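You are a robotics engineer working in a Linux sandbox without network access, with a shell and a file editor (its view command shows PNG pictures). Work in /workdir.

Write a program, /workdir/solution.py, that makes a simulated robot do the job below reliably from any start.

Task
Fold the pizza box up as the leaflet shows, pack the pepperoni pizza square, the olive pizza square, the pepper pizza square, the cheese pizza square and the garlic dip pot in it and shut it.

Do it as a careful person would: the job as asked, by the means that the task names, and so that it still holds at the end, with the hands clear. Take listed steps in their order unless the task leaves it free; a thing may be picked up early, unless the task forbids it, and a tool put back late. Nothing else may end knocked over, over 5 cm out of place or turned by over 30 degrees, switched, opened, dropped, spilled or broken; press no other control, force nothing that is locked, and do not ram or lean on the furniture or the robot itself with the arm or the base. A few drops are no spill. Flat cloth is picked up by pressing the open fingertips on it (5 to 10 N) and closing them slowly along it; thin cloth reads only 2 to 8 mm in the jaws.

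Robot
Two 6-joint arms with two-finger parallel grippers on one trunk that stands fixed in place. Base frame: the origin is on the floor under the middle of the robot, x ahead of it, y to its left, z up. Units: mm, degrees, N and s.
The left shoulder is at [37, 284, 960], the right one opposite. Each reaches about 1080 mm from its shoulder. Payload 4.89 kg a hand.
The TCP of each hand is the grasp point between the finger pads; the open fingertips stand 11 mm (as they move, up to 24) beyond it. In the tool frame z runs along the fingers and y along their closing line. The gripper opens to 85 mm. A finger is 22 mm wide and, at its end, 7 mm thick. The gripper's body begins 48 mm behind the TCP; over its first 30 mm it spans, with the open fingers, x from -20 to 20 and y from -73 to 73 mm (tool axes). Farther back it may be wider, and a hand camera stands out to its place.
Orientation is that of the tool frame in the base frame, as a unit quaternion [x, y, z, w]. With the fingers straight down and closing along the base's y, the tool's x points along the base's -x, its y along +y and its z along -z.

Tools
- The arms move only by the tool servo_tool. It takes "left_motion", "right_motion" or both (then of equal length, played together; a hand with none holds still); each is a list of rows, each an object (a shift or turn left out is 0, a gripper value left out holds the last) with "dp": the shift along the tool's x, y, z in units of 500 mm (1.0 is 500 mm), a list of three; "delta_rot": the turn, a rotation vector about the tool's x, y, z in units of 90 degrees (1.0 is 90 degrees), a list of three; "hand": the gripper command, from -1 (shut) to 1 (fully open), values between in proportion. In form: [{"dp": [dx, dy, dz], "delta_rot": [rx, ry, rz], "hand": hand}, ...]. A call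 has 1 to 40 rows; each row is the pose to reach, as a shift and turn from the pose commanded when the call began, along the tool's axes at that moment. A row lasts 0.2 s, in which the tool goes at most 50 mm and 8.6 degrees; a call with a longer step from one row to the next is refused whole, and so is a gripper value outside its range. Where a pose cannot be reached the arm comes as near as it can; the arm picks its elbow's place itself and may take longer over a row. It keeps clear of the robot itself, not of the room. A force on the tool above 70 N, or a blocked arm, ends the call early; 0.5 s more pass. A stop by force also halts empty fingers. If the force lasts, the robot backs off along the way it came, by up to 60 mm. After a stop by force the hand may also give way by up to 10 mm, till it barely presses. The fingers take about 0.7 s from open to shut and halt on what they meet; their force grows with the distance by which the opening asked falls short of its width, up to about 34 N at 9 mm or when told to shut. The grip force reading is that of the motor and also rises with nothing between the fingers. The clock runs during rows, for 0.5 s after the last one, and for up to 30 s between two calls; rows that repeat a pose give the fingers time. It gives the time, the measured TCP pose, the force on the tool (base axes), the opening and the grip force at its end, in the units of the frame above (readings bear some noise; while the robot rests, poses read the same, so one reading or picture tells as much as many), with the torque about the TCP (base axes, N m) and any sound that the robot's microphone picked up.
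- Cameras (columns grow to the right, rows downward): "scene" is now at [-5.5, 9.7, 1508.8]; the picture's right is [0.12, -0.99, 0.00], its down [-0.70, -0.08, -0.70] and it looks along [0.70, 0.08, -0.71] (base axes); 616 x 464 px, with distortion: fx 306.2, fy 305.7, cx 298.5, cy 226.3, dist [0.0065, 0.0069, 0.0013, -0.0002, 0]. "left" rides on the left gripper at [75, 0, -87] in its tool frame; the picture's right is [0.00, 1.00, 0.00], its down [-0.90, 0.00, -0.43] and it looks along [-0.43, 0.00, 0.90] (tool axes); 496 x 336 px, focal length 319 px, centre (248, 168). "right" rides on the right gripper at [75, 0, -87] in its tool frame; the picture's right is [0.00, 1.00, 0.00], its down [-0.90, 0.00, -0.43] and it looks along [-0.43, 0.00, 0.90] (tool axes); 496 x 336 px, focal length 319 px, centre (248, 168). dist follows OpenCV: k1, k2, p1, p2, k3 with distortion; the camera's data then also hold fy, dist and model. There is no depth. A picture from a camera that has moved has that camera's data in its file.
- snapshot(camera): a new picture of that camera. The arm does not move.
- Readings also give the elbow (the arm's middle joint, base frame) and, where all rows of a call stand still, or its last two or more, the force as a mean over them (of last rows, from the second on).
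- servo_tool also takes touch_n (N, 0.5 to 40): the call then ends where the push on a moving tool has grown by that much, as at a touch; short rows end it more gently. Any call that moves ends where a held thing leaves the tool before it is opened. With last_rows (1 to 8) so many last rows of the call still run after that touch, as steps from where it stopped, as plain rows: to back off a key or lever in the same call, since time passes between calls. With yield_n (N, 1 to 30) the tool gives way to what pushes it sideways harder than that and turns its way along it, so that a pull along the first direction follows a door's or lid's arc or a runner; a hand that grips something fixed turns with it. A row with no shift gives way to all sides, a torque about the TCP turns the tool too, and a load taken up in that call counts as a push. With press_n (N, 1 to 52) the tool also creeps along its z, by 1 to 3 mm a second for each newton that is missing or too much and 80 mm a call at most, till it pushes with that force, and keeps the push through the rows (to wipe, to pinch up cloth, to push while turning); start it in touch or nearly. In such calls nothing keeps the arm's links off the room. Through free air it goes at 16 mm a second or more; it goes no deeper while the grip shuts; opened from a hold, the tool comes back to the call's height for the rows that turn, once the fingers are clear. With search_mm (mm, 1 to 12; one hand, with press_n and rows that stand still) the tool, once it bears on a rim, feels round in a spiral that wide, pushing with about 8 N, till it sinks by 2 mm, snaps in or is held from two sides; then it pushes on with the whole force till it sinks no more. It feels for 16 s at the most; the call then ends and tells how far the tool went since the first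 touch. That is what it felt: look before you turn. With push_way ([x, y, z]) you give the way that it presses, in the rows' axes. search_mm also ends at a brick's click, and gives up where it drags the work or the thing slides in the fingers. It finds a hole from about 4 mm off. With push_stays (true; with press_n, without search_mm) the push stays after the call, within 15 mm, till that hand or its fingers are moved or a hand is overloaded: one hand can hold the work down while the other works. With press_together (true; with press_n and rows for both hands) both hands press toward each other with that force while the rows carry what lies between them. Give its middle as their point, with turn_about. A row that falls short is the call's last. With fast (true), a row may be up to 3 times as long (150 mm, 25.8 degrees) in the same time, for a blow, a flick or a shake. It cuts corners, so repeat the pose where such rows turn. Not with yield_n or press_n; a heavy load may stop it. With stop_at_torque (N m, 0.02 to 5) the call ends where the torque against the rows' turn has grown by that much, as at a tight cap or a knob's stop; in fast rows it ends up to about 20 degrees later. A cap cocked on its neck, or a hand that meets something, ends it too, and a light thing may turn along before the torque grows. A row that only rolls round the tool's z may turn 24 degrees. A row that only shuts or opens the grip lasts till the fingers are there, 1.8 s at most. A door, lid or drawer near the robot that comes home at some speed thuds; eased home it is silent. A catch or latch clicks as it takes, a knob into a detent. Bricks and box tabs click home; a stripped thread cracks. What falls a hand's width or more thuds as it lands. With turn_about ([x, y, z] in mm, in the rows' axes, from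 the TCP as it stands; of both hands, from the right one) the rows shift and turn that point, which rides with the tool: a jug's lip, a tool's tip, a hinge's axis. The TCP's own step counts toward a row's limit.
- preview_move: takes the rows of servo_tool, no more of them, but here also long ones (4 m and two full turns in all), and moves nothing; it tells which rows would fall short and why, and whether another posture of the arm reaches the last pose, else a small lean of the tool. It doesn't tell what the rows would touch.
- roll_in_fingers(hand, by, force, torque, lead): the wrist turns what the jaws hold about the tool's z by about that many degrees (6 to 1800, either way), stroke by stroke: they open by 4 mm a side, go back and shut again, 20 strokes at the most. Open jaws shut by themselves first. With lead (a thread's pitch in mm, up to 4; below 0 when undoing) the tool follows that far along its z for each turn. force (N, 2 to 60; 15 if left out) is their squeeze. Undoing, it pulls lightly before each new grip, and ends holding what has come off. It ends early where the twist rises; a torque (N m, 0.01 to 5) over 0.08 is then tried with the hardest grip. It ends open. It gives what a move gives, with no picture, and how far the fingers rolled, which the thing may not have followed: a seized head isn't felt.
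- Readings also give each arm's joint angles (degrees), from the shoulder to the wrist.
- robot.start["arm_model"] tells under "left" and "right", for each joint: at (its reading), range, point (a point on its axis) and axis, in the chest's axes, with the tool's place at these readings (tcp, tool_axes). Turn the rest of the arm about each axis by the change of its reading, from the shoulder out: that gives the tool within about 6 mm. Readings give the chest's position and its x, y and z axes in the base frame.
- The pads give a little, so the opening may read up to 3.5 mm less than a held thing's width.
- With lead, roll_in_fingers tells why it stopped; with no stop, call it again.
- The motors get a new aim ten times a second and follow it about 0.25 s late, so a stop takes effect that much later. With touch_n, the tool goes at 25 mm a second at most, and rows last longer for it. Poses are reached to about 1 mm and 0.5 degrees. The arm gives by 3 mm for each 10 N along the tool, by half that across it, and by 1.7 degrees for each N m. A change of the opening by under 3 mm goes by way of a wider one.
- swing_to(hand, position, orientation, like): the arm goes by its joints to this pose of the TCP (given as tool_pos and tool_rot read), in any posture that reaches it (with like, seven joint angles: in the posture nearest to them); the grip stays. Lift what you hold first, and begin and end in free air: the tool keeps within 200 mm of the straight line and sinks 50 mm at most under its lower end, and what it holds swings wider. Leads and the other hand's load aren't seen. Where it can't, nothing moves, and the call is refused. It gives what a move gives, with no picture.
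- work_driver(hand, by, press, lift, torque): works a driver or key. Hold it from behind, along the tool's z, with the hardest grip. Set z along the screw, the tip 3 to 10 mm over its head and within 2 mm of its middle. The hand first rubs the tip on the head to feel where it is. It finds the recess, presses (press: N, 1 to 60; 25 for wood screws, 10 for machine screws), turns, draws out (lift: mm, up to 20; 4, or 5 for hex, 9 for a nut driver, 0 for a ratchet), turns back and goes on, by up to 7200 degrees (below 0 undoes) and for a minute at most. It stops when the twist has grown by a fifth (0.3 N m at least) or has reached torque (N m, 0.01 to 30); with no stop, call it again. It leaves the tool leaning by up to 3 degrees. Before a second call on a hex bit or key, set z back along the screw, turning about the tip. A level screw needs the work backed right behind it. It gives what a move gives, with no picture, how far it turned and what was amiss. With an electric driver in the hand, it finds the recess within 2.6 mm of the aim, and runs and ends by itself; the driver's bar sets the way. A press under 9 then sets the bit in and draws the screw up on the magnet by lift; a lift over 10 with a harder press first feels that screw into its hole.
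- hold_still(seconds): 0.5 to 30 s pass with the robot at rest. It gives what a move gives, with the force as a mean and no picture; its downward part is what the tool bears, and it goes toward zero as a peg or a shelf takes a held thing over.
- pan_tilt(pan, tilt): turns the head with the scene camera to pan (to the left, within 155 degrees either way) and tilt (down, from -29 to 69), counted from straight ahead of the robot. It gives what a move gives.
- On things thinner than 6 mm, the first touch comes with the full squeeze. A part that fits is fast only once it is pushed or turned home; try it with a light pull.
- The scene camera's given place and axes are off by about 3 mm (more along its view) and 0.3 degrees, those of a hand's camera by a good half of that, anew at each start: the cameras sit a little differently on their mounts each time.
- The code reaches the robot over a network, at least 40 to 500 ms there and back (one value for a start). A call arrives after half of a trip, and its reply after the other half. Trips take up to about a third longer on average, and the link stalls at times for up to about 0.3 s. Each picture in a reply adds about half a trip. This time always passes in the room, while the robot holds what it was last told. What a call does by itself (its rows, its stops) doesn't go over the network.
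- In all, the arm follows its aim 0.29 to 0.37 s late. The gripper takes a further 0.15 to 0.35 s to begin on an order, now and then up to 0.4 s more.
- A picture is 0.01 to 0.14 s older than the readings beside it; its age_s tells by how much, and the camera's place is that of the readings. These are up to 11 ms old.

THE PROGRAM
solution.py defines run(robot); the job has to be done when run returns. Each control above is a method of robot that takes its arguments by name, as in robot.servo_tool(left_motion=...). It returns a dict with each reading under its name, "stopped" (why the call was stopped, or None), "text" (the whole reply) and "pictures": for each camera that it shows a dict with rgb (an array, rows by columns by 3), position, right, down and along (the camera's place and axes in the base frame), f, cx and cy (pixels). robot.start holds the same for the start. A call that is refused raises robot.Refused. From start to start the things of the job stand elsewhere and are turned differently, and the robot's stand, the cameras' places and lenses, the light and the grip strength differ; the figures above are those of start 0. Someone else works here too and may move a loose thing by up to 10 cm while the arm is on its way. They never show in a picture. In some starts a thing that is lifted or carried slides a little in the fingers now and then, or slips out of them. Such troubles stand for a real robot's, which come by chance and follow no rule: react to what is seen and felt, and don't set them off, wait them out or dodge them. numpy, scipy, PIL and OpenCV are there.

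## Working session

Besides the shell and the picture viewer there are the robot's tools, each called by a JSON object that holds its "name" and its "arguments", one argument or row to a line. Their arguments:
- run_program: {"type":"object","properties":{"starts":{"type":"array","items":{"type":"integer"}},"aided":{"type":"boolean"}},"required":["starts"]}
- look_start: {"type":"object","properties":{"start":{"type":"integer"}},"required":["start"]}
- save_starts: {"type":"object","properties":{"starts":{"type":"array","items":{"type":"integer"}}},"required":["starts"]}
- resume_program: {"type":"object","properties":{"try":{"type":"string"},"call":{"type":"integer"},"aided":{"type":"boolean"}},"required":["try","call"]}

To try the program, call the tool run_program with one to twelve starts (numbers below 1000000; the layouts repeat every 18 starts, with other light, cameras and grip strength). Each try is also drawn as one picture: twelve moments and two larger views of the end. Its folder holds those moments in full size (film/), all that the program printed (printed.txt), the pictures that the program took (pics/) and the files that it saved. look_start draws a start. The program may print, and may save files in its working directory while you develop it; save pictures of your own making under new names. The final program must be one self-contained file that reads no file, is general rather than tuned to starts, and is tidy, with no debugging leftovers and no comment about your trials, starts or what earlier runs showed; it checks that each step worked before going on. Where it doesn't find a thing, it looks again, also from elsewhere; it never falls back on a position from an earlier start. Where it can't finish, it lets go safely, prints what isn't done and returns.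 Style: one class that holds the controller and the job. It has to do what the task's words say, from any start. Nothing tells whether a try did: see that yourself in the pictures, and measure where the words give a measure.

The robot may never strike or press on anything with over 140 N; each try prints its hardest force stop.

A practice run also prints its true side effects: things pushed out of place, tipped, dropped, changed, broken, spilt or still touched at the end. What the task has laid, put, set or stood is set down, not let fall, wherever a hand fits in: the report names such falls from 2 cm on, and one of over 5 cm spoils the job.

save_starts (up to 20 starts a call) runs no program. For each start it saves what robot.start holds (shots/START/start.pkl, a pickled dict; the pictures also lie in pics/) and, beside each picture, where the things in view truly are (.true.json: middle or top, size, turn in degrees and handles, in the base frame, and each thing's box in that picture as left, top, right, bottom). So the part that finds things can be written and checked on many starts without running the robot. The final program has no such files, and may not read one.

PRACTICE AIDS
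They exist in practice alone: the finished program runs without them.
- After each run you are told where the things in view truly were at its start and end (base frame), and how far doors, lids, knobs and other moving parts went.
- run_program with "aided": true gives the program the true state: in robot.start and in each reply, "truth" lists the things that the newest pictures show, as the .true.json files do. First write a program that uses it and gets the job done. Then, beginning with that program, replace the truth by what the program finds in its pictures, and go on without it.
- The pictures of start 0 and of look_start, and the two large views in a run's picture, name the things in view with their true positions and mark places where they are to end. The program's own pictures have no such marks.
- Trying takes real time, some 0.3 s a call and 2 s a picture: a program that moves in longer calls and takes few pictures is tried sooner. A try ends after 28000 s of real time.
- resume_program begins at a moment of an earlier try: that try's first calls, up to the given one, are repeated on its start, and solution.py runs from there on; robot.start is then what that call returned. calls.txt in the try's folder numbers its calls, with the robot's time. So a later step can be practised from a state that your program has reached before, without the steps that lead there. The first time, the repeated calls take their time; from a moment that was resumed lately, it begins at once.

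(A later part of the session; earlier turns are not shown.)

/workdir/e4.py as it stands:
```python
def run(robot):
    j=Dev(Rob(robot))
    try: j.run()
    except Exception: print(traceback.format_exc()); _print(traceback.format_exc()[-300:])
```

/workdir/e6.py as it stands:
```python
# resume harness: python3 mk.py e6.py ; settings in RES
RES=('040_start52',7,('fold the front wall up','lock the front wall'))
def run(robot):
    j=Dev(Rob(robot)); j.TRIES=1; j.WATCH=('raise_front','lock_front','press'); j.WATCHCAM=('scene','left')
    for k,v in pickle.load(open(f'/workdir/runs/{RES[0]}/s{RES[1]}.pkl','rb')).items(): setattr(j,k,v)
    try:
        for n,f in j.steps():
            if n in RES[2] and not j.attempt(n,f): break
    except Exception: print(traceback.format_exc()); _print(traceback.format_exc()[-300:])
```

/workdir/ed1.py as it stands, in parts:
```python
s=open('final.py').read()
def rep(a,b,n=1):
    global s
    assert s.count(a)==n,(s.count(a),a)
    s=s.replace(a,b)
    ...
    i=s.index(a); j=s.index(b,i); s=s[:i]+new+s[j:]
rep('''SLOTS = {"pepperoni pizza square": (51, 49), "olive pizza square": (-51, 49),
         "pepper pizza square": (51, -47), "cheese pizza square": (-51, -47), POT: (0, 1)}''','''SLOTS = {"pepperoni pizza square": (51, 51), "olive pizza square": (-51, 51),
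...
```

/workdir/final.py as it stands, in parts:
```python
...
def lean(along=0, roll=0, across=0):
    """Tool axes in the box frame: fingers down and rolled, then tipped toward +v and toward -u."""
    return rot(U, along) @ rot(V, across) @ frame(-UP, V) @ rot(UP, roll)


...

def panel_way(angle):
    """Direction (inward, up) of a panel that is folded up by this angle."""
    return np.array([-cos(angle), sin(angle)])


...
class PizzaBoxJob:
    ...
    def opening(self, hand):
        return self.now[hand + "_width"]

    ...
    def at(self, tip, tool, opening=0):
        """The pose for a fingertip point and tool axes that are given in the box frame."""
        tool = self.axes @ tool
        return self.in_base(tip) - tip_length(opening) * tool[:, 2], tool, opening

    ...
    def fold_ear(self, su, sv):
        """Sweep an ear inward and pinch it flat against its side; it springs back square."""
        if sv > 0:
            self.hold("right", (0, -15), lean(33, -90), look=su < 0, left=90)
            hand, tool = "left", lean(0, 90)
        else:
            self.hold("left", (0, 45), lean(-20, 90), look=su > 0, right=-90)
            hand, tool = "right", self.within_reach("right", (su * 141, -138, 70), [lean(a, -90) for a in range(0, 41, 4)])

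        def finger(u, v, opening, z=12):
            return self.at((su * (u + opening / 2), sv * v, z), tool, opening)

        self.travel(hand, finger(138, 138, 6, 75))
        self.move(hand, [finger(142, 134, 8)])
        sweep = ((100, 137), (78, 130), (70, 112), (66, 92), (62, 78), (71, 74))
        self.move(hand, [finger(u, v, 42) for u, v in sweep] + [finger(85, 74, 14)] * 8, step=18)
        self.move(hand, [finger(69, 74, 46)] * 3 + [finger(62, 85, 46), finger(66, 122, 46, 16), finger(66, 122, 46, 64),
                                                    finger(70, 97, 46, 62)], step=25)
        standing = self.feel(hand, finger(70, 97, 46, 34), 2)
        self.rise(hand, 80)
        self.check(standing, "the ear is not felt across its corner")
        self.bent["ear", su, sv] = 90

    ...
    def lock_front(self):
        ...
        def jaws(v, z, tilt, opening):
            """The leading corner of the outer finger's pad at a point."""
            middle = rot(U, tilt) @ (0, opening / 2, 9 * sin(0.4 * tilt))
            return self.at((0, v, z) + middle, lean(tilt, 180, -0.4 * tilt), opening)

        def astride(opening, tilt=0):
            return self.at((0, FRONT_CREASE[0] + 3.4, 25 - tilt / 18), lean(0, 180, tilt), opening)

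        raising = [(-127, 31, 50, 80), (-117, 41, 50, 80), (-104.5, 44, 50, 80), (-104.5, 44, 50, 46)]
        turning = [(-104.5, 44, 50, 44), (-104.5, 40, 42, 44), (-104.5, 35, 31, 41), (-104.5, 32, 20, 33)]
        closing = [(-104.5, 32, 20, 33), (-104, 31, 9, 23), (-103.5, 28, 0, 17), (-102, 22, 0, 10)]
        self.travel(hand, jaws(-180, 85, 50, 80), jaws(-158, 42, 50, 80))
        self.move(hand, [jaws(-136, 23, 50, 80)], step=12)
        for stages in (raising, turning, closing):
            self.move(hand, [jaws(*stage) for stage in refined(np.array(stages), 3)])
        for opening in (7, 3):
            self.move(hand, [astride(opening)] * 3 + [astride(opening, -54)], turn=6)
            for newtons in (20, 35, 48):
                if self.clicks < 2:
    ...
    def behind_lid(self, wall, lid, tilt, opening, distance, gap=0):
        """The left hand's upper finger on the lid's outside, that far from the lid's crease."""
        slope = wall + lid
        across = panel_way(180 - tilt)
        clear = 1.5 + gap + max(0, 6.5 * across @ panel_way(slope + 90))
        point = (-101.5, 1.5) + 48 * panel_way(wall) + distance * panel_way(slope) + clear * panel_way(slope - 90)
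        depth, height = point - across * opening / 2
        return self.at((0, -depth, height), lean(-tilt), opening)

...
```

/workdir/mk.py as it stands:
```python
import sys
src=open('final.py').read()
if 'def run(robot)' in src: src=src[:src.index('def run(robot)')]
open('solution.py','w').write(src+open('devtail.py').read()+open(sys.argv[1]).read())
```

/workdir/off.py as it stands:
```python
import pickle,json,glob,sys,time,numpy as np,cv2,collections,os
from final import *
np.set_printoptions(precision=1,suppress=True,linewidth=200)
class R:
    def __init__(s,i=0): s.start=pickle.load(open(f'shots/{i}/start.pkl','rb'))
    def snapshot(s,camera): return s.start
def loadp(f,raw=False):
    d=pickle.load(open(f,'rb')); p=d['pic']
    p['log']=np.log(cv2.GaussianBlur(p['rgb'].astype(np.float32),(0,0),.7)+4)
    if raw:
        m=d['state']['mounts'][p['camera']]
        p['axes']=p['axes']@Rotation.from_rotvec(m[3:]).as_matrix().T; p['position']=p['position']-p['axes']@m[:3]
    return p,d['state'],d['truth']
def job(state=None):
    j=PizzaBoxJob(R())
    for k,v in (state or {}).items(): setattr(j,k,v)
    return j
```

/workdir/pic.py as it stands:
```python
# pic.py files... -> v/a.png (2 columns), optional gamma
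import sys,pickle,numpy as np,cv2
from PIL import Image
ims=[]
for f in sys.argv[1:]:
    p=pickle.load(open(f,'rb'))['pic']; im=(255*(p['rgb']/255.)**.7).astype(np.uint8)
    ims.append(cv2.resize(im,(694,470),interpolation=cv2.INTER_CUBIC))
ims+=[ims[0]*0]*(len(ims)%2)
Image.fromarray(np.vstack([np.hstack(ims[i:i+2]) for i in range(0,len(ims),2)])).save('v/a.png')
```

```bash
cd /workdir; cut -c1-170 runs/046_start52/log.txt; python3 pic.py $(ls runs/046_start52/p*right.pkl | head -6)
```

```text
[-104.5   42.    46.    44. ]
#2 261s run:1348 r tip[ -0.9 -95.5  58.6] e[-0.2 -2.8 -2.2] F[-2.2 -7.1  0.3] w54 g23 j-139 oF[-0.   2.9 31.8] 
      -> err[-1.1 -2.1  0.3  0.5] FW=72 IW=69 LBE=90 LFE=90 LS=82 RBE=88 RFE=88 RS=82
[-104.5   40.    42.    44. ]
#5 262s run:1348 r tip[ -0.8 -93.4  57.4] e[-0.3 -2.2 -0.3] F[-1.4 -6.1 -0.2] w54 g20 j-142 oF[-0.8  2.5 32.3] 
      -> err[-1.1 -2.1  0.3  0.5] FW=73 IW=73 LBE=90 LS=82 RBE=88 RS=82
[-104.5   37.5   36.5   42.5]
#8 265s run:1348 r tip[ -0.7 -92.6  54. ] e[-0.3 -2.6  0.9] F[-5.3 -8.4  4. ] w52 g21 j-146 oF[-0.1  3.  30.3] 
      -> err[-1.1 -2.1  0.3  0.5] FW=72 IW=80 LBE=90 LS=82 RBE=88 RS=82 WT=3
[-104.5   35.    31.    41. ]
#11 267s run:1348 r tip[ -0.8 -91.8  51.3] e[-0.5 -2.9  2.9] F[-5.5 -9.8  8.9] w51 g23 j-148 oF[-0.   1.9 31. ] 
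      -> err[-1.1 -2.1  0.3  0.5] FW=72 IW=86 LBE=90 LS=82 RBE=88 RS=82 WT=4
[-104.5   33.5   25.5   37. ]
#14 269s run:1348 r tip[ -0.7 -91.9  48.3] e[-0.4 -2.5  3.9] F[-5.1 -7.8  7.9] w49 g19 j-149 oF[ 0.1  2.9 30.6] 
      -> err[-1.1 -2.1  0.3  0.5] FW=71 IW=93 LBE=90 LS=82 RBE=88 RS=82 WT=4
[-104.5   32.    20.    33. ]
#17 272s run:1348 r tip[ -0.6 -92.2  43.9] e[-0.4 -2.1  3.5] F[-1.6 -7.4  7.4] w47 g20 j-150 oF[-0.7  2.3 30.9] 
      -> err[-1.1 -2.1  0.3  0.5] FW=70 IW=99 LBE=90 LS=82 RBE=88 RS=82 WT=6
```

View /workdir/v/a.png

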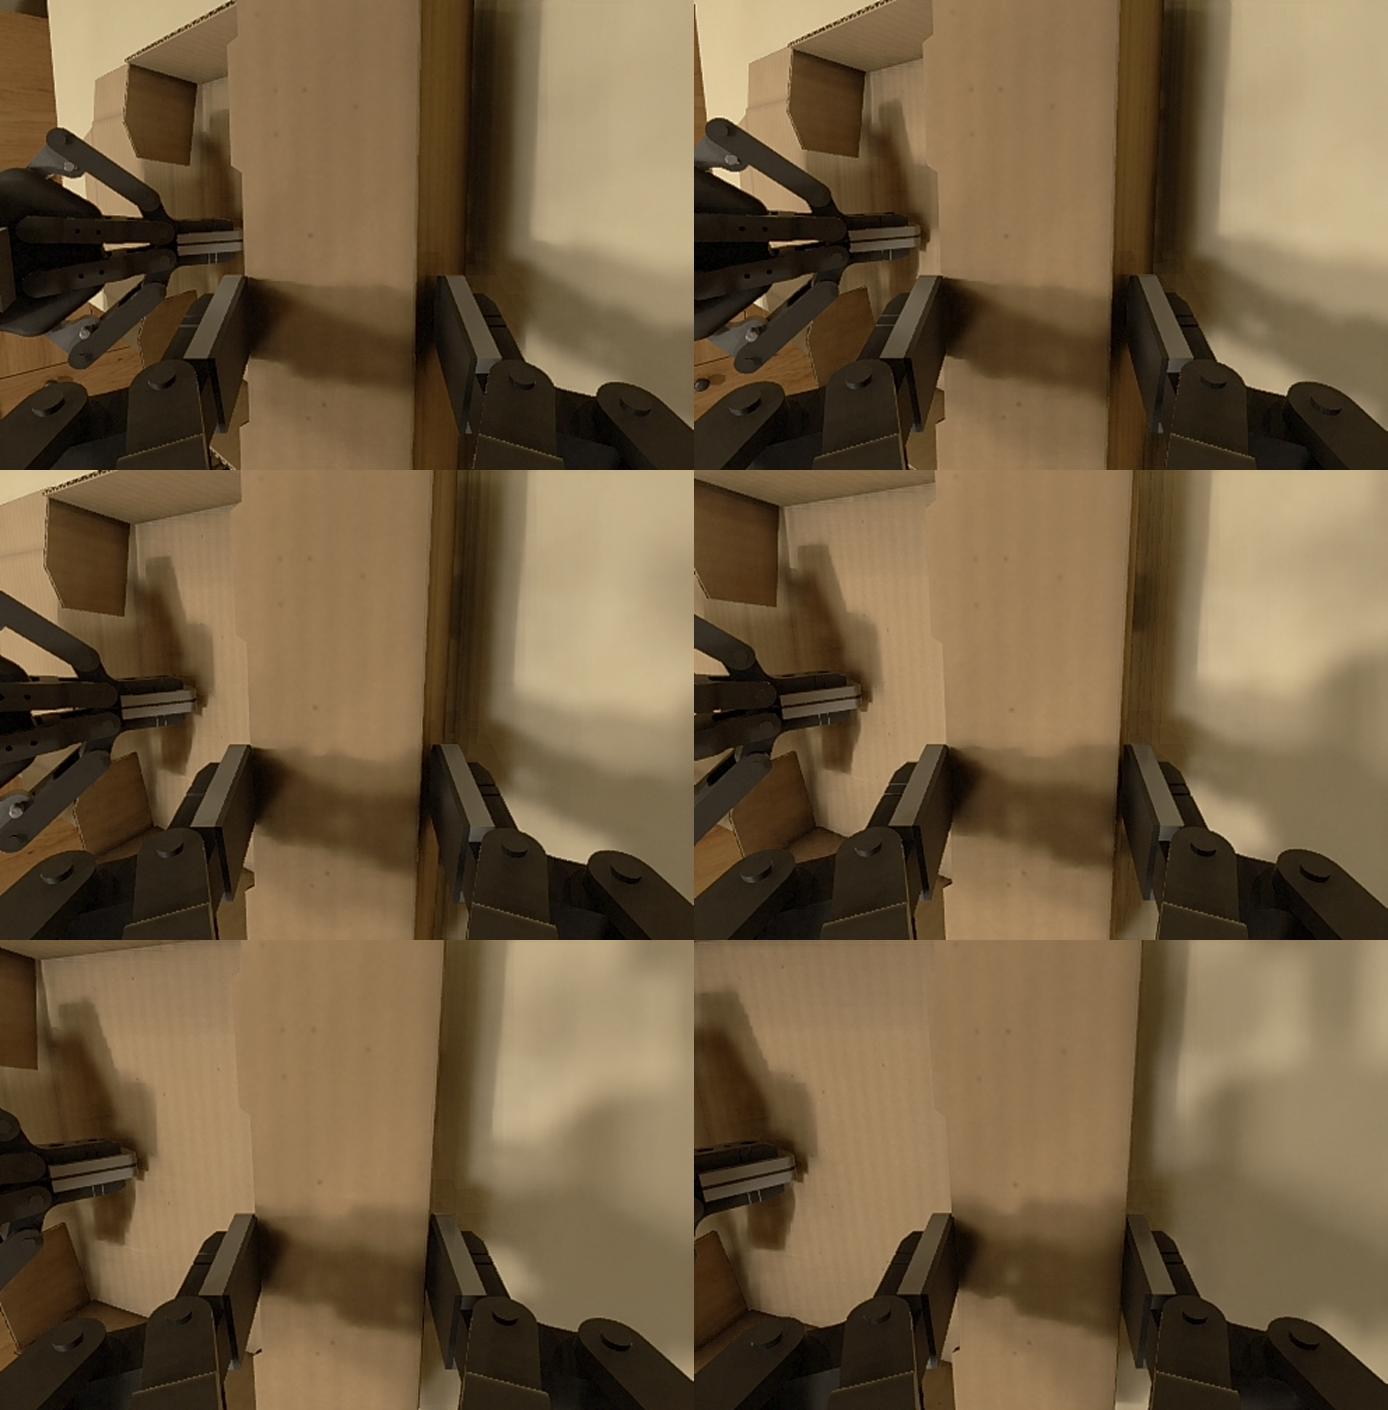

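```bash
cd /workdir; cat > ed6.py <<'E'
exec(open('ed1.py').read().split("rep('''SLOTS")[0])
rep('''def panel_way(angle):''','''def stepped(opening):
    """An opening in steps of 4 mm: the jaws would make a smaller change by way of a wider opening."""
    return 4 * round(opening / 4)


def panel_way(angle):''')
rep("return self.at((0, v, z) + middle, lean(tilt, 180, -0.4 * tilt), opening)","return self.at((0, v, z) + middle, lean(tilt, 180, -0.4 * tilt), stepped(opening))")
rep("(-104.5, 44, 50, 46)]","(-104.5, 44, 50, 44)]")
rep("(-102, 22, 0, 10)]","(-103, 22, 0, 12)]")
rep("self.at((0, -depth, height), lean(-tilt), opening)","self.at((0, -depth, height), lean(-tilt), stepped(opening))")
rep("finger(138, 138, 6, 75)","finger(137, 138, 8, 75)")
open('final.py','w').write(s)
E
python3 ed6.py; python3 mk.py e6.py
```

```text
(no output)
```

{"name": "resume_program", "arguments": {
  "try": "040_start52",
  "call": 109,
  "aided": true
}}

```text
start 52: the program ran to its end; ended at 283 s after 53 calls; force stops 0; side effects: pizza box is still touched; picture: runs/047_start52/film.png
truly, at the start (base frame, mm): pizza box middle [824.0, 221.0, 741.0], turned 23.0 degrees; pepperoni pizza square middle [748.0, -84.0, 754.0], turned -80.0 degrees; pizza box inside top [823.0, 223.0, 743.0], turned 23.0 degrees; olive pizza square middle [758.0, -171.0, 754.0], turned -85.0 degrees; pepper pizza square middle [847.0, -72.0, 754.0], turned -87.0 degrees; cheese pizza square middle [857.0, -159.0, 754.0], turned -81.0 degrees; garlic dip pot middle [949.0, -104.0, 754.0], turned -83.0 degrees; pizza box left back ear middle [664.0, 289.0, 741.0], turned to 0.0 degrees (shut 90.0, open 0.0); pizza box left side middle [713.0, 174.0, 741.0], turned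 to 0.0 degrees (shut 90.0, open 0.0); pizza box left lid wing middle [623.0, 407.0, 741.0], turned to 0.0 degrees (shut 90.0, open 0.0); pizza box back wall middle [774.0, 337.0, 741.0], turned to -0.0 degrees (shut 90.0, open 0.0); pizza box left front ear middle [763.0, 56.0, 741.0], turned to -0.0 degrees (shut 90.0, open 0.0); pizza box lid middle [727.0, 447.0, 741.0], turned to -0.0 degrees (shut 90.0, open 0.0); pizza box front wall middle [873.0, 105.0, 741.0], turned to -0.0 degrees (shut 90.0, open 0.0); pizza box right back ear middle [885.0, 384.0, 741.0], turned to 0.0 degrees (shut 90.0, open 0.0); pizza box wall top middle [884.0, 80.0, 741.0], turned to -0.0 degrees (shut 90.0, open 0.0)
truly, at the end (base frame, mm): pizza box middle [746.0, 228.0, 741.0], turned 0.0 degrees; pizza box inside top [746.0, 230.0, 743.0], turned 0.0 degrees; pepper pizza square middle [847.0, -72.0, 754.0], turned -87.0 degrees; cheese pizza square middle [857.0, -159.0, 754.0], turned -81.0 degrees; garlic dip pot middle [949.0, -104.0, 754.0], turned -83.0 degrees; pizza box wall top middle [745.0, 130.0, 790.0], turned to 84.6 degrees (shut 90.0, open 0.0); pizza box back wall middle [746.0, 354.0, 741.0], turned to 0.3 degrees (shut 90.0, open 0.0); pizza box left back ear middle [676.0, 327.0, 766.0], turned to 89.6 degrees (shut 90.0, open 0.0); pizza box inner wall middle [745.0, 134.0, 767.0], turned to 94.5 degrees (shut 90.0, open 0.0); pizza box front wall middle [745.0, 127.0, 766.0], turned to 89.4 degrees (shut 90.0, open 0.0); pizza box right back ear middle [816.0, 327.0, 766.0], turned to 88.3 degrees (shut 90.0, open 0.0); pizza box left side middle [649.0, 229.0, 766.0], turned to 89.0 degrees (shut 90.0, open 0.0); pizza box right side middle [842.0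, 228.0, 766.0], turned to 89.0 degrees (shut 90.0, open 0.0); pizza box lid middle [747.0, 475.0, 742.0], turned to -0.3 degrees (shut 90.0, open 0.0); pizza box left lid wing middle [636.0, 479.0, 742.0], turned to 0.0 degrees (shut 90.0, open 0.0); pizza box right lid wing middle [858.0, 477.0, 742.0], turned to 0.0 degrees (shut 90.0, open 0.0)
truly, parts that move: pizza box left back ear turns from 90 (shut) to 0 (open) degrees: 0 at the start, 0 to 89.7 on the way, 89.6 at the end; pizza box left side turns from 90 (shut) to 0 (open) degrees: 0 at the start, 0 to 89 on the way, 89 at the end; pizza box left lid wing turns from 90 (shut) to 0 (open) degrees: 0 at the start, 0 to 0 on the way, 0 at the end; pizza box back wall turns from 90 (shut) to 0 (open) degrees: -0 at the start, -0 to 0.3 on the way, 0.3 at the end; pizza box left front ear turns from 90 (shut) to 0 (open) degrees: -0 at the start, -0 to 111.2 on the way, 89.6 at the end; pizza box lid turns from 90 (shut) to 0 (open) degrees: -0 at the start, -0.3 to -0 on the way, -0.3 at the end; pizza box front wall turns from 90 (shut) to 0 (open) degrees: -0 at the start, -0.1 to 92.7 on the way, 89.4 at the end; pizza box right back ear turns from 90 (shut) to 0 (open) degrees: 0 at the start, 0 to 88.3 on the way, 88.3 at the end
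```

```bash
cd /workdir && cut -c1-170 runs/047_start52/log.txt | tail -n +12
```

```text
      -> err[-1.3 -2.1  0.3 -0.4] IW=27 LBE=90 LFE=90 LS=82 RBE=88 RFE=88 RS=82
#14 245s raise_front:876 r tip[  0.  -59.6  58.4] e[-0.  -1.5  1.4] F[ 0.4 -1.6  2.8] w0 g19 j-148 oF[-0.9  4.9 31.5] 
      -> err[-1.3 -2.1  0.3 -0.4] FW=93 IW=68 LBE=90 LFE=111 LS=82 RBE=88 RFE=110 WT=17
#17 248s raise_front:878 r tip[ -0.2 -68.8  37.3] e[-0.3  6.6  6.6] F[ 0.3 14.9 10.5] w0 g18 j-148 oF[-0.6  2.7 31.8] 
      -> err[-1.3 -2.1  0.3 -0.4] FW=89 IW=112 LBE=90 LFE=89 LS=83 RBE=88 RFE=89 WT=16
#20 250s rise:298 r tip[ -1.5 -76.  108.2] e[-1.6 -0.2 -0.2] F[-0.9 -0.4  0.2] w0 g19 j-148 oF[-0.9  1.8 32.2] 
   AFTER 7 err[-1.3 -2.1  0.3 -0.4] FW=49 IW=59 LBE=90 LFE=89 LS=82 RBE=88 RS=82 WT=5
STEP 8 lock the front wall call 21
#22 253s lock_front:900 r tip[   1.2 -135.2   75.2] e[ 1.3 -0.5  0.5] F[ 0.  -0.7  0.7] w80 g0 j-139 oF[-1.6  2.2 32.9] 
      -> err[-1.3 -2.1  0.3 -0.4] FW=49 IW=59 LBE=90 LFE=89 LS=82 RBE=88 RFE=88 RS=82 WT=5
#25 255s lock_front:901 r tip[   0.3 -112.8   55.4] e[ 0.3 -0.1 -0.3] F[0.4 0.3 0. ] w80 g0 j-137 oF[-1.   1.  32.4] 
      -> err[-1.3 -2.1  0.3 -0.4] FW=49 IW=59 LBE=90 LFE=89 LS=82 RBE=88 RFE=88 RS=82 WT=5
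#28 258s lock_front:903 r tip[ -0.2 -92.8  63.1] e[-0.1  0.   0.2] F[ 1.2 -1.8  0.4] w45 g0 j-136 oF[-1.1  2.9 31.8] 
      -> err[-1.3 -2.1  0.3 -0.4] FW=85 IW=58 LBE=90 LFE=90 LS=82 RBE=88 RFE=89 RS=82 WT=5
#31 262s lock_front:903 r tip[  0.2 -88.7  40.5] e[0.3 0.8 1.6] F[0.5 1.2 5.1] w33 g2 j-150 oF[ 0.9  2.6 32.6] 
      -> err[-1.3 -2.1  0.3 -0.4] FW=87 IW=104 LBE=90 LFE=90 LS=83 RBE=88 RFE=89 RS=83 WT=11
#34 264s lock_front:903 r tip[  0.1 -89.6  37. ] e[-1.5  2.9 14.2] F[-0.2 -2.7  2.9] w24 g6 j-150 oF[-0.6  1.1 32.5] stopped in row 6 (right hand): the held thing left th
      -> err[-1.3 -1.1  0.3 -0.4] FW=90 IW=119 LBE=90 LFE=90 LS=84 RBE=88 RFE=90 RS=84 WT=12
#37 267s lock_front:903 r tip[  0.1 -92.6  33.3] e[-0.1  4.1 11.2] F[-2.4  2.1 18.1] w18 g17 j-149 oF[ 1.1  1.7 30.8] 
      -> err[-1.3 -1.1  0.3 -0.4] FW=90 IW=125 LBE=90 LFE=90 LS=86 RBE=88 RFE=90 RS=86 WT=27
#40 271s lock_front:905 r tip[ -0.1 -96.1  33.2] e[-0.3  0.9  5. ] F[ 0.  -1.3  8.5] w11 g12 j-154 oF[ 0.3  2.1 30.4] 
      -> err[-2.3 -1.1  0.3 -0.4] FW=90 IW=122 LBE=90 LFE=90 LS=88 RBE=88 RFE=90 WT=54
#43 274s press:293 r tip[  0.9 -96.7  21.5] e[ 0.6  0.4 -6.8] F[-0.1 -3.7 12.6] w10 g8 j-154 oF[ 0.3  2.6 31.2] 
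      -> err[-2.3 -1.1  0.3 -0.4] FW=90 IW=120 LBE=90 LFE=90 LS=88 RBE=88 RFE=90 WT=59
#46 277s press:293 r tip[  0.1 -96.6  17.5] e[-1.4 -0.4 -1.2] F[-2.3 -5.1 35.8] w10 g9 j-153 oF[ 1.7  2.4 29.8]  heard: click, click
      -> err[-2.3 -1.1  0.3 -0.4] FW=90 IW=100 LBE=90 LFE=90 LS=89 RBE=88 RFE=90 WT=80
#49 280s lock_front:912 r tip[ -4.  -94.8  18.4] e[-3.3  0.8  6. ] F[ 0.3  0.7 32.5] w55 g0 j-153 oF[ 1.8  2.6 30.1] 
      -> err[-2.3 -1.1  0.3 -0.4] FW=90 IW=94 LBE=90 LFE=91 LS=89 RBE=88 RFE=91 WT=85
#52 282s rise:298 r tip[ -5.  -96.8  92.7] e[ -4.6  -1.2 -11.7] F[ 0.  -0.2 -0.1] w55 g0 j-154 oF[-1.2  1.7 31.9] 
   AFTER 8 err[-2.3 -1.1  0.3 -0.4] FW=89 IW=94 LBE=90 LFE=90 LS=89 RBE=88 RFE=90 RS=89 WT=85
```

```bash
cd /workdir; cp final.py final_v4.py; python3 dry.py | grep -v "^[0-9]" | sort | uniq -c | sort -rn | head -8; python3 mk.py e4.py
```

```text
      1     9: span 808 l:scoop:26 j7 143 gap 85 cam 85 wrist 168 r:press:293
      1     8: span 774 r:lock_front:903 j7 154 gap 82 cam 124 wrist 112 r:lock_front:905
      1     8: span 771 r:lock_front:903 j7 149 gap 82 cam 124 wrist 115 r:lock_front:905
      1     8: span 765 r:lock_front:903 j7 156 gap 82 cam 124 wrist 111 r:lock_front:905
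      1     8: span 755 r:lock_front:903 j7 150 gap 82 cam 124 wrist 114 r:lock_front:905
      1     8: span 753 r:lock_front:903 j7 151 gap 82 cam 124 wrist 114 r:lock_front:905
      1     8: span 740 r:lock_front:903 j7 151 gap 82 cam 124 wrist 114 r:lock_front:905
      1     8: span 730 r:lock_front:903 j7 154 gap 82 cam 124 wrist 112 r:lock_front:905
```

{"name": "run_program", "arguments": {
  "starts": [54,55,56,58,59,63,66,67,68,69,70,71],
  "aided": true
}}

```text
start 54: the program ran to its end; ended at 690 s after 349 calls; force stops 0; side effects: none; picture: runs/048_start54/film.png
truly, at the start (base frame, mm): pizza box middle [799.0, 186.0, 741.0], turned 12.0 degrees; pepperoni pizza square middle [854.0, -198.0, 754.0], turned 90.0 degrees; pizza box inside top [798.0, 187.0, 743.0], turned 12.0 degrees; olive pizza square middle [859.0, -110.0, 754.0], turned 85.0 degrees; pepper pizza square middle [754.0, -193.0, 754.0], turned 83.0 degrees; cheese pizza square middle [759.0, -105.0, 754.0], turned 89.0 degrees; garlic dip pot middle [660.0, -144.0, 754.0], turned 87.0 degrees; pizza box left side middle [680.0, 161.0, 741.0], turned to 0.0 degrees (shut 90.0, open 0.0); pizza box left back ear middle [656.0, 284.0, 741.0], turned to 0.0 degrees (shut 90.0, open 0.0); pizza box back wall middle [774.0, 309.0, 741.0], turned to -0.0 degrees (shut 90.0, open 0.0); pizza box left lid wing middle [640.0, 408.0, 741.0], turned to 0.0 degrees (shut 90.0, open 0.0); pizza box left front ear middle [706.0, 37.0, 741.0], turned to -0.0 degrees (shut 90.0, open 0.0); pizza box lid middle [749.0, 427.0, 741.0], turned to 0.0 degrees (shut 90.0, open 0.0); pizza box front wall middle [824.0, 62.0, 741.0], turned to -0.0 degrees (shut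 90.0, open 0.0); pizza box right side middle [917.0, 210.0, 741.0], turned to 0.0 degrees (shut 90.0, open 0.0); pizza box right back ear middle [892.0, 332.0, 741.0], turned to 0.0 degrees (shut 90.0, open 0.0)
truly, at the end (base frame, mm): pizza box middle [700.0, 125.0, 741.0], turned 7.0 degrees; pepperoni pizza square middle [744.0, 182.0, 753.0], turned -173.0 degrees; pizza box inside top [699.0, 126.0, 743.0], turned 7.0 degrees; olive pizza square middle [642.0, 168.0, 753.0], turned -173.0 degrees; pepper pizza square middle [755.0, 85.0, 753.0], turned -173.0 degrees; cheese pizza square middle [654.0, 74.0, 753.0], turned -174.0 degrees; garlic dip pot middle [696.0, 127.0, 753.0], turned 70.0 degrees; pizza box left back ear middle [619.0, 214.0, 766.0], turned to 89.6 degrees (shut 90.0, open 0.0); pizza box back wall middle [687.0, 227.0, 766.0], turned to 87.6 degrees (shut 90.0, open 0.0)
truly, parts that move: pizza box left side turns from 90 (shut) to 0 (open) degrees: 0 at the start, 0 to 143.4 on the way, 89.6 at the end; pizza box left back ear turns from 90 (shut) to 0 (open) degrees: 0 at the start, -20 to 162.6 on the way, 89.6 at the end; pizza box back wall turns from 90 (shut) to 0 (open) degrees: -0 at the start, -0 to 90.5 on the way, 87.6 at the end; pizza box left lid wing turns from 90 (shut) to 0 (open) degrees: 0 at the start, -0.1 to 172 on the way, 96.2 at the end; pizza box left front ear turns from 90 (shut) to 0 (open) degrees: -0 at the start, -20.1 to 162.2 on the way, 89.6 at the end; pizza box lid turns from 90 (shut) to 0 (open) degrees: 0 at the start, -0.2 to 94.4 on the way, 94.4 at the end; pizza box front wall turns from 90 (shut) to 0 (open) degrees: -0 at the start, -0.2 to 92.8 on the way, 89.4 at the end; pizza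 box right side turns from 90 (shut) to 0 (open) degrees: 0 at the start, 0 to 145.6 on the way, 89.6 at the end

start 55: the program ran to its end; ended at 748 s after 349 calls; force stops 0; side effects: none; picture: runs/048_start55/film.png
truly, at the start (base frame, mm): pizza box middle [809.0, 215.0, 741.0], turned -11.0 degrees; pepperoni pizza square middle [869.0, -182.0, 754.0], turned 98.0 degrees; pizza box inside top [809.0, 217.0, 743.0], turned -11.0 degrees; olive pizza square middle [861.0, -94.0, 754.0], turned 93.0 degrees; pepper pizza square middle [769.0, -191.0, 754.0], turned 91.0 degrees; cheese pizza square middle [761.0, -104.0, 754.0], turned 97.0 degrees; garlic dip pot middle [669.0, -156.0, 754.0], turned 95.0 degrees; pizza box left front ear middle [666.0, 114.0, 741.0], turned to -0.0 degrees (shut 90.0, open 0.0); pizza box left side middle [690.0, 239.0, 741.0], turned to 0.0 degrees (shut 90.0, open 0.0); baking tray middle [768.0, -147.0, 744.0], turned 95.0 degrees; pizza box front wall middle [785.0, 92.0, 741.0], turned to -0.0 degrees (shut 90.0, open 0.0); pizza box wall top middle [779.0, 65.0, 741.0], turned to 0.0 degrees (shut 90.0, open 0.0); pizza box left back ear middle [715.0, 361.0, 741.0], turned to 0.0 degrees (shut 90.0, open 0.0); pizza box inner wall middle [774.0, 39.0, 741.0], turned to 0.0 degrees (shut 90.0, open 0.0); pizza box back wall middle [833.0, 339.0, 741.0], turned to -0.0 degrees (shut 90.0, open 0.0)
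truly, at the end (base frame, mm): pizza box middle [702.0, 128.0, 741.0], turned 9.0 degrees; pepperoni pizza square middle [745.0, 185.0, 753.0], turned -171.0 degrees; pizza box inside top [702.0, 130.0, 743.0], turned 9.0 degrees; olive pizza square middle [644.0, 170.0, 753.0], turned -171.0 degrees; pepper pizza square middle [760.0, 92.0, 753.0], turned -171.0 degrees; cheese pizza square middle [659.0, 73.0, 753.0], turned -170.0 degrees; garlic dip pot middle [701.0, 132.0, 753.0], turned 81.0 degrees; pizza box left back ear middle [617.0, 214.0, 766.0], turned to 89.6 degrees (shut 90.0, open 0.0); pizza box back wall middle [686.0, 230.0, 766.0], turned to 87.5 degrees (shut 90.0, open 0.0)
truly, parts that move: pizza box left front ear turns from 90 (shut) to 0 (open) degrees: -0 at the start, -23 to 164.8 on the way, 89.6 at the end; pizza box left side turns from 90 (shut) to 0 (open) degrees: 0 at the start, 0 to 144.5 on the way, 89.6 at the end; pizza box front wall turns from 90 (shut) to 0 (open) degrees: -0 at the start, -0.2 to 92.7 on the way, 89.4 at the end; pizza box wall top turns from 90 (shut) to 0 (open) degrees: 0 at the start, 0 to 85.5 on the way, 84.8 at the end; pizza box left back ear turns from 90 (shut) to 0 (open) degrees: 0 at the start, -23 to 163.9 on the way, 89.6 at the end; pizza box inner wall turns from 90 (shut) to 0 (open) degrees: 0 at the start, 0 to 126.5 on the way, 94.3 at the end; pizza box back wall turns from 90 (shut) to 0 (open) degrees: -0 at the start, -0 to 90.5 on the way, 87.5 at the end; pizza box right side turns from 90 (shut) to 0 (open) degrees: 0 at the start, 0 to 145.2 on the way, 89.6 at the end

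start 56: the program ran to its end; ended at 739 s after 350 calls; force stops 0; side effects: none; picture: runs/048_start56/film.png
truly, at the start (base frame, mm): pizza box middle [758.0, 248.0, 741.0], turned 24.0 degrees; pepperoni pizza square middle [972.0, -151.0, 754.0], turned 102.0 degrees; pizza box inside top [758.0, 249.0, 743.0], turned 24.0 degrees; olive pizza square middle [958.0, -64.0, 754.0], turned 97.0 degrees; pepper pizza square middle [873.0, -168.0, 754.0], turned 95.0 degrees; cheese pizza square middle [859.0, -81.0, 754.0], turned 101.0 degrees; garlic dip pot middle [770.0, -140.0, 754.0], turned 99.0 degrees; pizza box left side middle [648.0, 199.0, 741.0], turned to 0.0 degrees (shut 90.0, open 0.0); pizza box left back ear middle [597.0, 313.0, 741.0], turned to 0.0 degrees (shut 90.0, open 0.0); pizza box left front ear middle [700.0, 82.0, 741.0], turned to -0.0 degrees (shut 90.0, open 0.0); pizza box back wall middle [707.0, 363.0, 741.0], turned to -0.0 degrees (shut 90.0, open 0.0); pizza box front wall middle [809.0, 133.0, 741.0], turned to -0.0 degrees (shut 90.0, open 0.0); pizza box left lid wing middle [556.0, 431.0, 741.0], turned to 0.0 degrees (shut 90.0, open 0.0); pizza box wall top middle [820.0, 108.0, 741.0], turned to -0.0 degrees (shut 90.0, open 0.0); pizza box inner wall middle [831.0, 83.0, 741.0], turned to 0.0 degrees (shut 90.0, open 0.0); pizza box lid middle [659.0, 473.0, 741.0], turned to 0.0 degrees (shut 90.0, open 0.0)
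truly, at the end (base frame, mm): pizza box middle [698.0, 139.0, 741.0], turned 9.0 degrees; pepperoni pizza square middle [739.0, 200.0, 753.0], turned -172.0 degrees; pizza box inside top [698.0, 141.0, 743.0], turned 9.0 degrees; olive pizza square middle [639.0, 181.0, 753.0], turned -170.0 degrees; pepper pizza square middle [756.0, 102.0, 753.0], turned -171.0 degrees; cheese pizza square middle [655.0, 88.0, 753.0], turned -171.0 degrees; garlic dip pot middle [694.0, 143.0, 753.0], turned 88.0 degrees; pizza box left back ear middle [614.0, 225.0, 766.0], turned to 89.6 degrees (shut 90.0, open 0.0); pizza box back wall middle [682.0, 241.0, 766.0], turned to 87.6 degrees (shut 90.0, open 0.0); pizza box right back ear middle [751.0, 248.0, 766.0], turned to 89.6 degrees (shut 90.0, open 0.0)
truly, parts that move: pizza box left side turns from 90 (shut) to 0 (open) degrees: 0 at the start, 0 to 145.2 on the way, 89.6 at the end; pizza box left back ear turns from 90 (shut) to 0 (open) degrees: 0 at the start, -24.7 to 163.1 on the way, 89.6 at the end; pizza box left front ear turns from 90 (shut) to 0 (open) degrees: -0 at the start, -24.8 to 165.6 on the way, 89.6 at the end; pizza box back wall turns from 90 (shut) to 0 (open) degrees: -0 at the start, -0 to 90.5 on the way, 87.6 at the end; pizza box front wall turns from 90 (shut) to 0 (open) degrees: -0 at the start, -0.2 to 92.5 on the way, 89.4 at the end; pizza box left lid wing turns from 90 (shut) to 0 (open) degrees: 0 at the start, -0.2 to 172 on the way, 96.1 at the end; pizza box wall top turns from 90 (shut) to 0 (open) degrees: -0 at the start, -0 to 86 on the way, 85.5 at the end; pizza box inner wall turns from 90 (shut) to 0 (open) degrees: 0 at the start, 0 to 121.1 on the way, 93.7 at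 the end

start 58: the program ran to its end; ended at 673 s after 352 calls; force stops 0; side effects: none; picture: runs/048_start58/film.png
truly, at the start (base frame, mm): pizza box middle [733.0, 188.0, 741.0], turned -7.0 degrees; pepperoni pizza square middle [505.0, -167.0, 754.0], turned 40.0 degrees; pizza box inside top [733.0, 190.0, 743.0], turned -7.0 degrees; olive pizza square middle [576.0, -115.0, 754.0], turned 35.0 degrees; pepper pizza square middle [446.0, -87.0, 754.0], turned 33.0 degrees; cheese pizza square middle [517.0, -34.0, 754.0], turned 39.0 degrees; garlic dip pot middle [423.0, 17.0, 754.0], turned 37.0 degrees; pizza box left back ear middle [629.0, 328.0, 741.0], turned to 0.0 degrees (shut 90.0, open 0.0); pizza box left side middle [613.0, 204.0, 741.0], turned to 0.0 degrees (shut 90.0, open 0.0); baking tray middle [483.0, -63.0, 744.0], turned 37.0 degrees; pizza box left lid wing middle [654.0, 450.0, 741.0], turned to 0.0 degrees (shut 90.0, open 0.0); pizza box back wall middle [748.0, 313.0, 741.0], turned to -0.0 degrees (shut 90.0, open 0.0); pizza box lid middle [764.0, 433.0, 741.0], turned to -0.0 degrees (shut 90.0, open 0.0); pizza box left front ear middle [597.0, 77.0, 741.0], turned to 0.0 degrees (shut 90.0, open 0.0); pizza box inner wall middle [710.0, 10.0, 741.0], turned to 0.0 degrees (shut 90.0, open 0.0); pizza box right back ear middle [868.0, 297.0, 741.0], turned to 0.0 degrees (shut 90.0, open 0.0)
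truly, at the end (base frame, mm): pizza box middle [661.0, 202.0, 741.0], turned 9.0 degrees; pepperoni pizza square middle [703.0, 259.0, 753.0], turned 9.0 degrees; pizza box inside top [661.0, 203.0, 743.0], turned 9.0 degrees; olive pizza square middle [602.0, 243.0, 753.0], turned 10.0 degrees; pepper pizza square middle [720.0, 165.0, 753.0], turned 10.0 degrees; cheese pizza square middle [617.0, 146.0, 753.0], turned 9.0 degrees; garlic dip pot middle [656.0, 204.0, 753.0], turned -4.0 degrees; pizza box left back ear middle [576.0, 288.0, 766.0], turned to 89.7 degrees (shut 90.0, open 0.0); pizza box back wall middle [644.0, 303.0, 766.0], turned to 87.5 degrees (shut 90.0, open 0.0); pizza box left lid wing middle [571.0, 192.0, 767.0], turned to 96.0 degrees (shut 90.0, open 0.0); pizza box left side middle [565.0, 186.0, 766.0], turned to 89.6 degrees (shut 90.0, open 0.0); pizza box lid middle [660.0, 209.0, 786.0], turned to 94.4 degrees (shut 90.0, open 0.0); pizza box right back ear middle [714.0, 310.0, 766.0], turned to 89.7 degrees (shut 90.0, open 0.0)
truly, parts that move: pizza box left back ear turns from 90 (shut) to 0 (open) degrees: 0 at the start, -24.4 to 167.2 on the way, 89.7 at the end; pizza box left side turns from 90 (shut) to 0 (open) degrees: 0 at the start, 0 to 145.1 on the way, 89.6 at the end; pizza box left lid wing turns from 90 (shut) to 0 (open) degrees: 0 at the start, 0 to 171.1 on the way, 96 at the end; pizza box back wall turns from 90 (shut) to 0 (open) degrees: -0 at the start, -0 to 90.5 on the way, 87.5 at the end; pizza box lid turns from 90 (shut) to 0 (open) degrees: -0 at the start, -0.3 to 94.4 on the way, 94.4 at the end; pizza box left front ear turns from 90 (shut) to 0 (open) degrees: 0 at the start, -24.4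 to 164.9 on the way, 89.6 at the end; pizza box inner wall turns from 90 (shut) to 0 (open) degrees: 0 at the start, 0 to 121.8 on the way, 100.8 at the end; pizza box right back ear turns from 90 (shut) to 0 (open) degrees: 0 at the start, -26.5 to 163.7 on the way, 89.7 at the end

start 59: the program ran to its end; ended at 714 s after 349 calls; force stops 0; side effects: none; picture: runs/048_start59/film.png
truly, at the start (base frame, mm): pizza box middle [746.0, 267.0, 741.0], turned -51.0 degrees; pepperoni pizza square middle [476.0, 10.0, 754.0], turned -129.0 degrees; pizza box inside top [747.0, 268.0, 743.0], turned -51.0 degrees; olive pizza square middle [417.0, -55.0, 754.0], turned -134.0 degrees; pepper pizza square middle [550.0, -56.0, 754.0], turned -136.0 degrees; cheese pizza square middle [491.0, -122.0, 754.0], turned -130.0 degrees; garlic dip pot middle [593.0, -154.0, 754.0], turned -132.0 degrees; baking tray middle [519.0, -87.0, 744.0], turned -132.0 degrees; pizza box left front ear middle [571.0, 280.0, 741.0], turned to -0.0 degrees (shut 90.0, open 0.0); pizza box wall top middle [627.0, 170.0, 741.0], turned to 0.0 degrees (shut 90.0, open 0.0); pizza box front wall middle [648.0, 188.0, 741.0], turned to -0.0 degrees (shut 90.0, open 0.0); pizza box inner wall middle [606.0, 153.0, 741.0], turned to 0.0 degrees (shut 90.0, open 0.0); pizza box left side middle [669.0, 361.0, 741.0], turned to 0.0 degrees (shut 90.0, open 0.0); pizza box right front ear middle [723.0, 93.0, 741.0], turned to -0.0 degrees (shut 90.0, open 0.0); pizza box left back ear middle [767.0, 440.0, 741.0], turned to 0.0 degrees (shut 90.0, open 0.0); pizza box right side middle [822.0, 174.0, 741.0], turned to 0.0 degrees (shut 90.0, open 0.0)
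truly, at the end (base frame, mm): pizza box middle [653.0, 193.0, 741.0], turned 7.0 degrees; pepperoni pizza square middle [696.0, 247.0, 753.0], turned 7.0 degrees; pizza box inside top [653.0, 194.0, 743.0], turned 7.0 degrees; olive pizza square middle [595.0, 236.0, 753.0], turned 8.0 degrees; pepper pizza square middle [709.0, 155.0, 753.0], turned 7.0 degrees; cheese pizza square middle [606.0, 141.0, 753.0], turned 7.0 degrees; garlic dip pot middle [654.0, 196.0, 753.0], turned -151.0 degrees; pizza box left back ear middle [572.0, 282.0, 766.0], turned to 89.6 degrees (shut 90.0, open 0.0); pizza box back wall middle [640.0, 295.0, 766.0], turned to 87.6 degrees (shut 90.0, open 0.0); pizza box left lid wing middle [563.0, 186.0, 767.0], turned to 96.8 degrees (shut 90.0, open 0.0); pizza box left side middle [557.0, 181.0, 766.0], turned to 89.6 degrees (shut 90.0, open 0.0); pizza box lid middle [652.0, 200.0, 786.0], turned to 94.4 degrees (shut 90.0, open 0.0); pizza box right back ear middle [710.0, 299.0, 766.0], turned to 89.6 degrees (shut 90.0, open 0.0)
truly, parts that move: pizza box left front ear turns from 90 (shut) to 0 (open) degrees: -0 at the start, -23.3 to 162.9 on the way, 89.6 at the end; pizza box wall top turns from 90 (shut) to 0 (open) degrees: 0 at the start, 0 to 84 on the way, 83 at the end; pizza box front wall turns from 90 (shut) to 0 (open) degrees: -0 at the start, -0.2 to 92.7 on the way, 89.5 at the end; pizza box inner wall turns from 90 (shut) to 0 (open) degrees: 0 at the start, 0 to 135.1 on the way, 97.1 at the end; pizza box left side turns from 90 (shut) to 0 (open) degrees: 0 at the start, 0 to 144.7 on the way, 89.6 at the end; pizza box right front ear turns from 90 (shut) to 0 (open) degrees: -0 at the start, -24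 to 163.2 on the way, 89.6 at the end; pizza box left back ear turns from 90 (shut) to 0 (open) degrees: 0 at the start, -23.3 to 163.4 on the way, 89.6 at the end; pizza box right side turns from 90 (shut) to 0 (open) degrees: 0 at the start, 0 to 144.9 on the way, 89.6 at the end

start 63: the program ran to its end; ended at 703 s after 356 calls; force stops 0; side effects: none; picture: runs/048_start63/film.png
truly, at the start (base frame, mm): pizza box middle [787.0, 197.0, 741.0], turned 32.0 degrees; pepperoni pizza square middle [883.0, -181.0, 754.0], turned 87.0 degrees; pizza box inside top [786.0, 198.0, 743.0], turned 32.0 degrees; olive pizza square middle [892.0, -93.0, 754.0], turned 82.0 degrees; pepper pizza square middle [783.0, -170.0, 754.0], turned 80.0 degrees; cheese pizza square middle [793.0, -83.0, 754.0], turned 86.0 degrees; garlic dip pot middle [692.0, -116.0, 754.0], turned 84.0 degrees; pizza box left back ear middle [619.0, 240.0, 741.0], turned to 0.0 degrees (shut 90.0, open 0.0); baking tray middle [791.0, -127.0, 744.0], turned 84.0 degrees; pizza box left side middle [684.0, 133.0, 741.0], turned to 0.0 degrees (shut 90.0, open 0.0); pizza box left lid wing middle [562.0, 350.0, 741.0], turned to 0.0 degrees (shut 90.0, open 0.0); pizza box back wall middle [721.0, 304.0, 741.0], turned to 0.0 degrees (shut 90.0, open 0.0); pizza box left front ear middle [752.0, 25.0, 741.0], turned to -0.0 degrees (shut 90.0, open 0.0); pizza box lid middle [658.0, 406.0, 741.0], turned to 0.0 degrees (shut 90.0, open 0.0); pizza box front wall middle [853.0, 90.0, 741.0], turned to 0.0 degrees (shut 90.0, open 0.0); pizza box inner wall middle [882.0, 43.0, 741.0], turned to -0.0 degrees (shut 90.0, open 0.0)
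truly, at the end (base frame, mm): pizza box middle [704.0, 152.0, 741.0], turned 9.0 degrees; pepperoni pizza square middle [746.0, 209.0, 753.0], turned -172.0 degrees; pizza box inside top [703.0, 154.0, 743.0], turned 9.0 degrees; olive pizza square middle [645.0, 195.0, 753.0], turned -171.0 degrees; pepper pizza square middle [761.0, 111.0, 753.0], turned -172.0 degrees; cheese pizza square middle [660.0, 98.0, 753.0], turned -172.0 degrees; garlic dip pot middle [700.0, 155.0, 753.0], turned 67.0 degrees; pizza box left back ear middle [620.0, 239.0, 766.0], turned to 89.5 degrees (shut 90.0, open 0.0); pizza box back wall middle [688.0, 253.0, 766.0], turned to 87.5 degrees (shut 90.0, open 0.0); pizza box left lid wing middle [614.0, 143.0, 767.0], turned to 96.3 degrees (shut 90.0, open 0.0); pizza box left side middle [608.0, 138.0, 766.0], turned to 89.6 degrees (shut 90.0, open 0.0)
truly, parts that move: pizza box left back ear turns from 90 (shut) to 0 (open) degrees: 0 at the start, -24.1 to 164.6 on the way, 89.5 at the end; pizza box left side turns from 90 (shut) to 0 (open) degrees: 0 at the start, 0 to 145 on the way, 89.6 at the end; pizza box left lid wing turns from 90 (shut) to 0 (open) degrees: 0 at the start, 0 to 172 on the way, 96.3 at the end; pizza box back wall turns from 90 (shut) to 0 (open) degrees: 0 at the start, 0 to 90.5 on the way, 87.5 at the end; pizza box left front ear turns from 90 (shut) to 0 (open) degrees: -0 at the start, -24.1 to 166.7 on the way, 89.6 at the end; pizza box lid turns from 90 (shut) to 0 (open) degrees: 0 at the start, -0.3 to 94.4 on the way, 94.4 at the end; pizza box front wall turns from 90 (shut) to 0 (open) degrees: 0 at the start, -0.1 to 93 on the way, 89.4 at the end; pizza box inner wall turns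 from 90 (shut) to 0 (open) degrees: -0 at the start, -0 to 125.3 on the way, 89.4 at the end

start 66: the program ran to its end; ended at 868 s after 349 calls; force stops 0; side effects: none; picture: runs/048_start66/film.png
truly, at the start (base frame, mm): pizza box middle [702.0, 177.0, 741.0], turned -35.0 degrees; pepperoni pizza square middle [636.0, -210.0, 754.0], turned 56.0 degrees; pizza box inside top [703.0, 179.0, 743.0], turned -35.0 degrees; olive pizza square middle [688.0, -140.0, 754.0], turned 51.0 degrees; pepper pizza square middle [556.0, -150.0, 754.0], turned 49.0 degrees; cheese pizza square middle [608.0, -80.0, 754.0], turned 55.0 degrees; garlic dip pot middle [505.0, -57.0, 754.0], turned 53.0 degrees; baking tray middle [584.0, -117.0, 744.0], turned 53.0 degrees; pizza box left side middle [604.0, 247.0, 741.0], turned to 0.0 degrees (shut 90.0, open 0.0); pizza box left back ear middle [676.0, 349.0, 741.0], turned to 0.0 degrees (shut 90.0, open 0.0); pizza box left front ear middle [530.0, 143.0, 741.0], turned to -0.0 degrees (shut 90.0, open 0.0); pizza box back wall middle [775.0, 280.0, 741.0], turned to -0.0 degrees (shut 90.0, open 0.0); pizza box front wall middle [630.0, 75.0, 741.0], turned to -0.0 degrees (shut 90.0, open 0.0); pizza box wall top middle [614.0, 52.0, 741.0], turned to 0.0 degrees (shut 90.0, open 0.0); pizza box right side middle [801.0, 108.0, 741.0], turned to 0.0 degrees (shut 90.0, open 0.0); pizza box inner wall middle [599.0, 30.0, 741.0], turned to 0.0 degrees (shut 90.0, open 0.0)
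truly, at the end (base frame, mm): pizza box middle [667.0, 209.0, 741.0], turned 9.0 degrees; pepperoni pizza square middle [710.0, 266.0, 753.0], turned -172.0 degrees; pizza box inside top [667.0, 210.0, 743.0], turned 9.0 degrees; olive pizza square middle [610.0, 252.0, 753.0], turned -171.0 degrees; pepper pizza square middle [724.0, 172.0, 753.0], turned -171.0 degrees; cheese pizza square middle [623.0, 157.0, 753.0], turned -171.0 degrees; garlic dip pot middle [665.0, 210.0, 753.0], turned 22.0 degrees; pizza box left back ear middle [583.0, 295.0, 766.0], turned to 89.6 degrees (shut 90.0, open 0.0); pizza box back wall middle [652.0, 310.0, 766.0], turned to 87.6 degrees (shut 90.0, open 0.0); pizza box left lid wing middle [577.0, 199.0, 767.0], turned to 96.3 degrees (shut 90.0, open 0.0); pizza box left side middle [571.0, 194.0, 766.0], turned to 89.6 degrees (shut 90.0, open 0.0); pizza box lid middle [666.0, 216.0, 786.0], turned to 94.4 degrees (shut 90.0, open 0.0); pizza box right back ear middle [721.0, 316.0, 766.0], turned to 89.6 degrees (shut 90.0, open 0.0)
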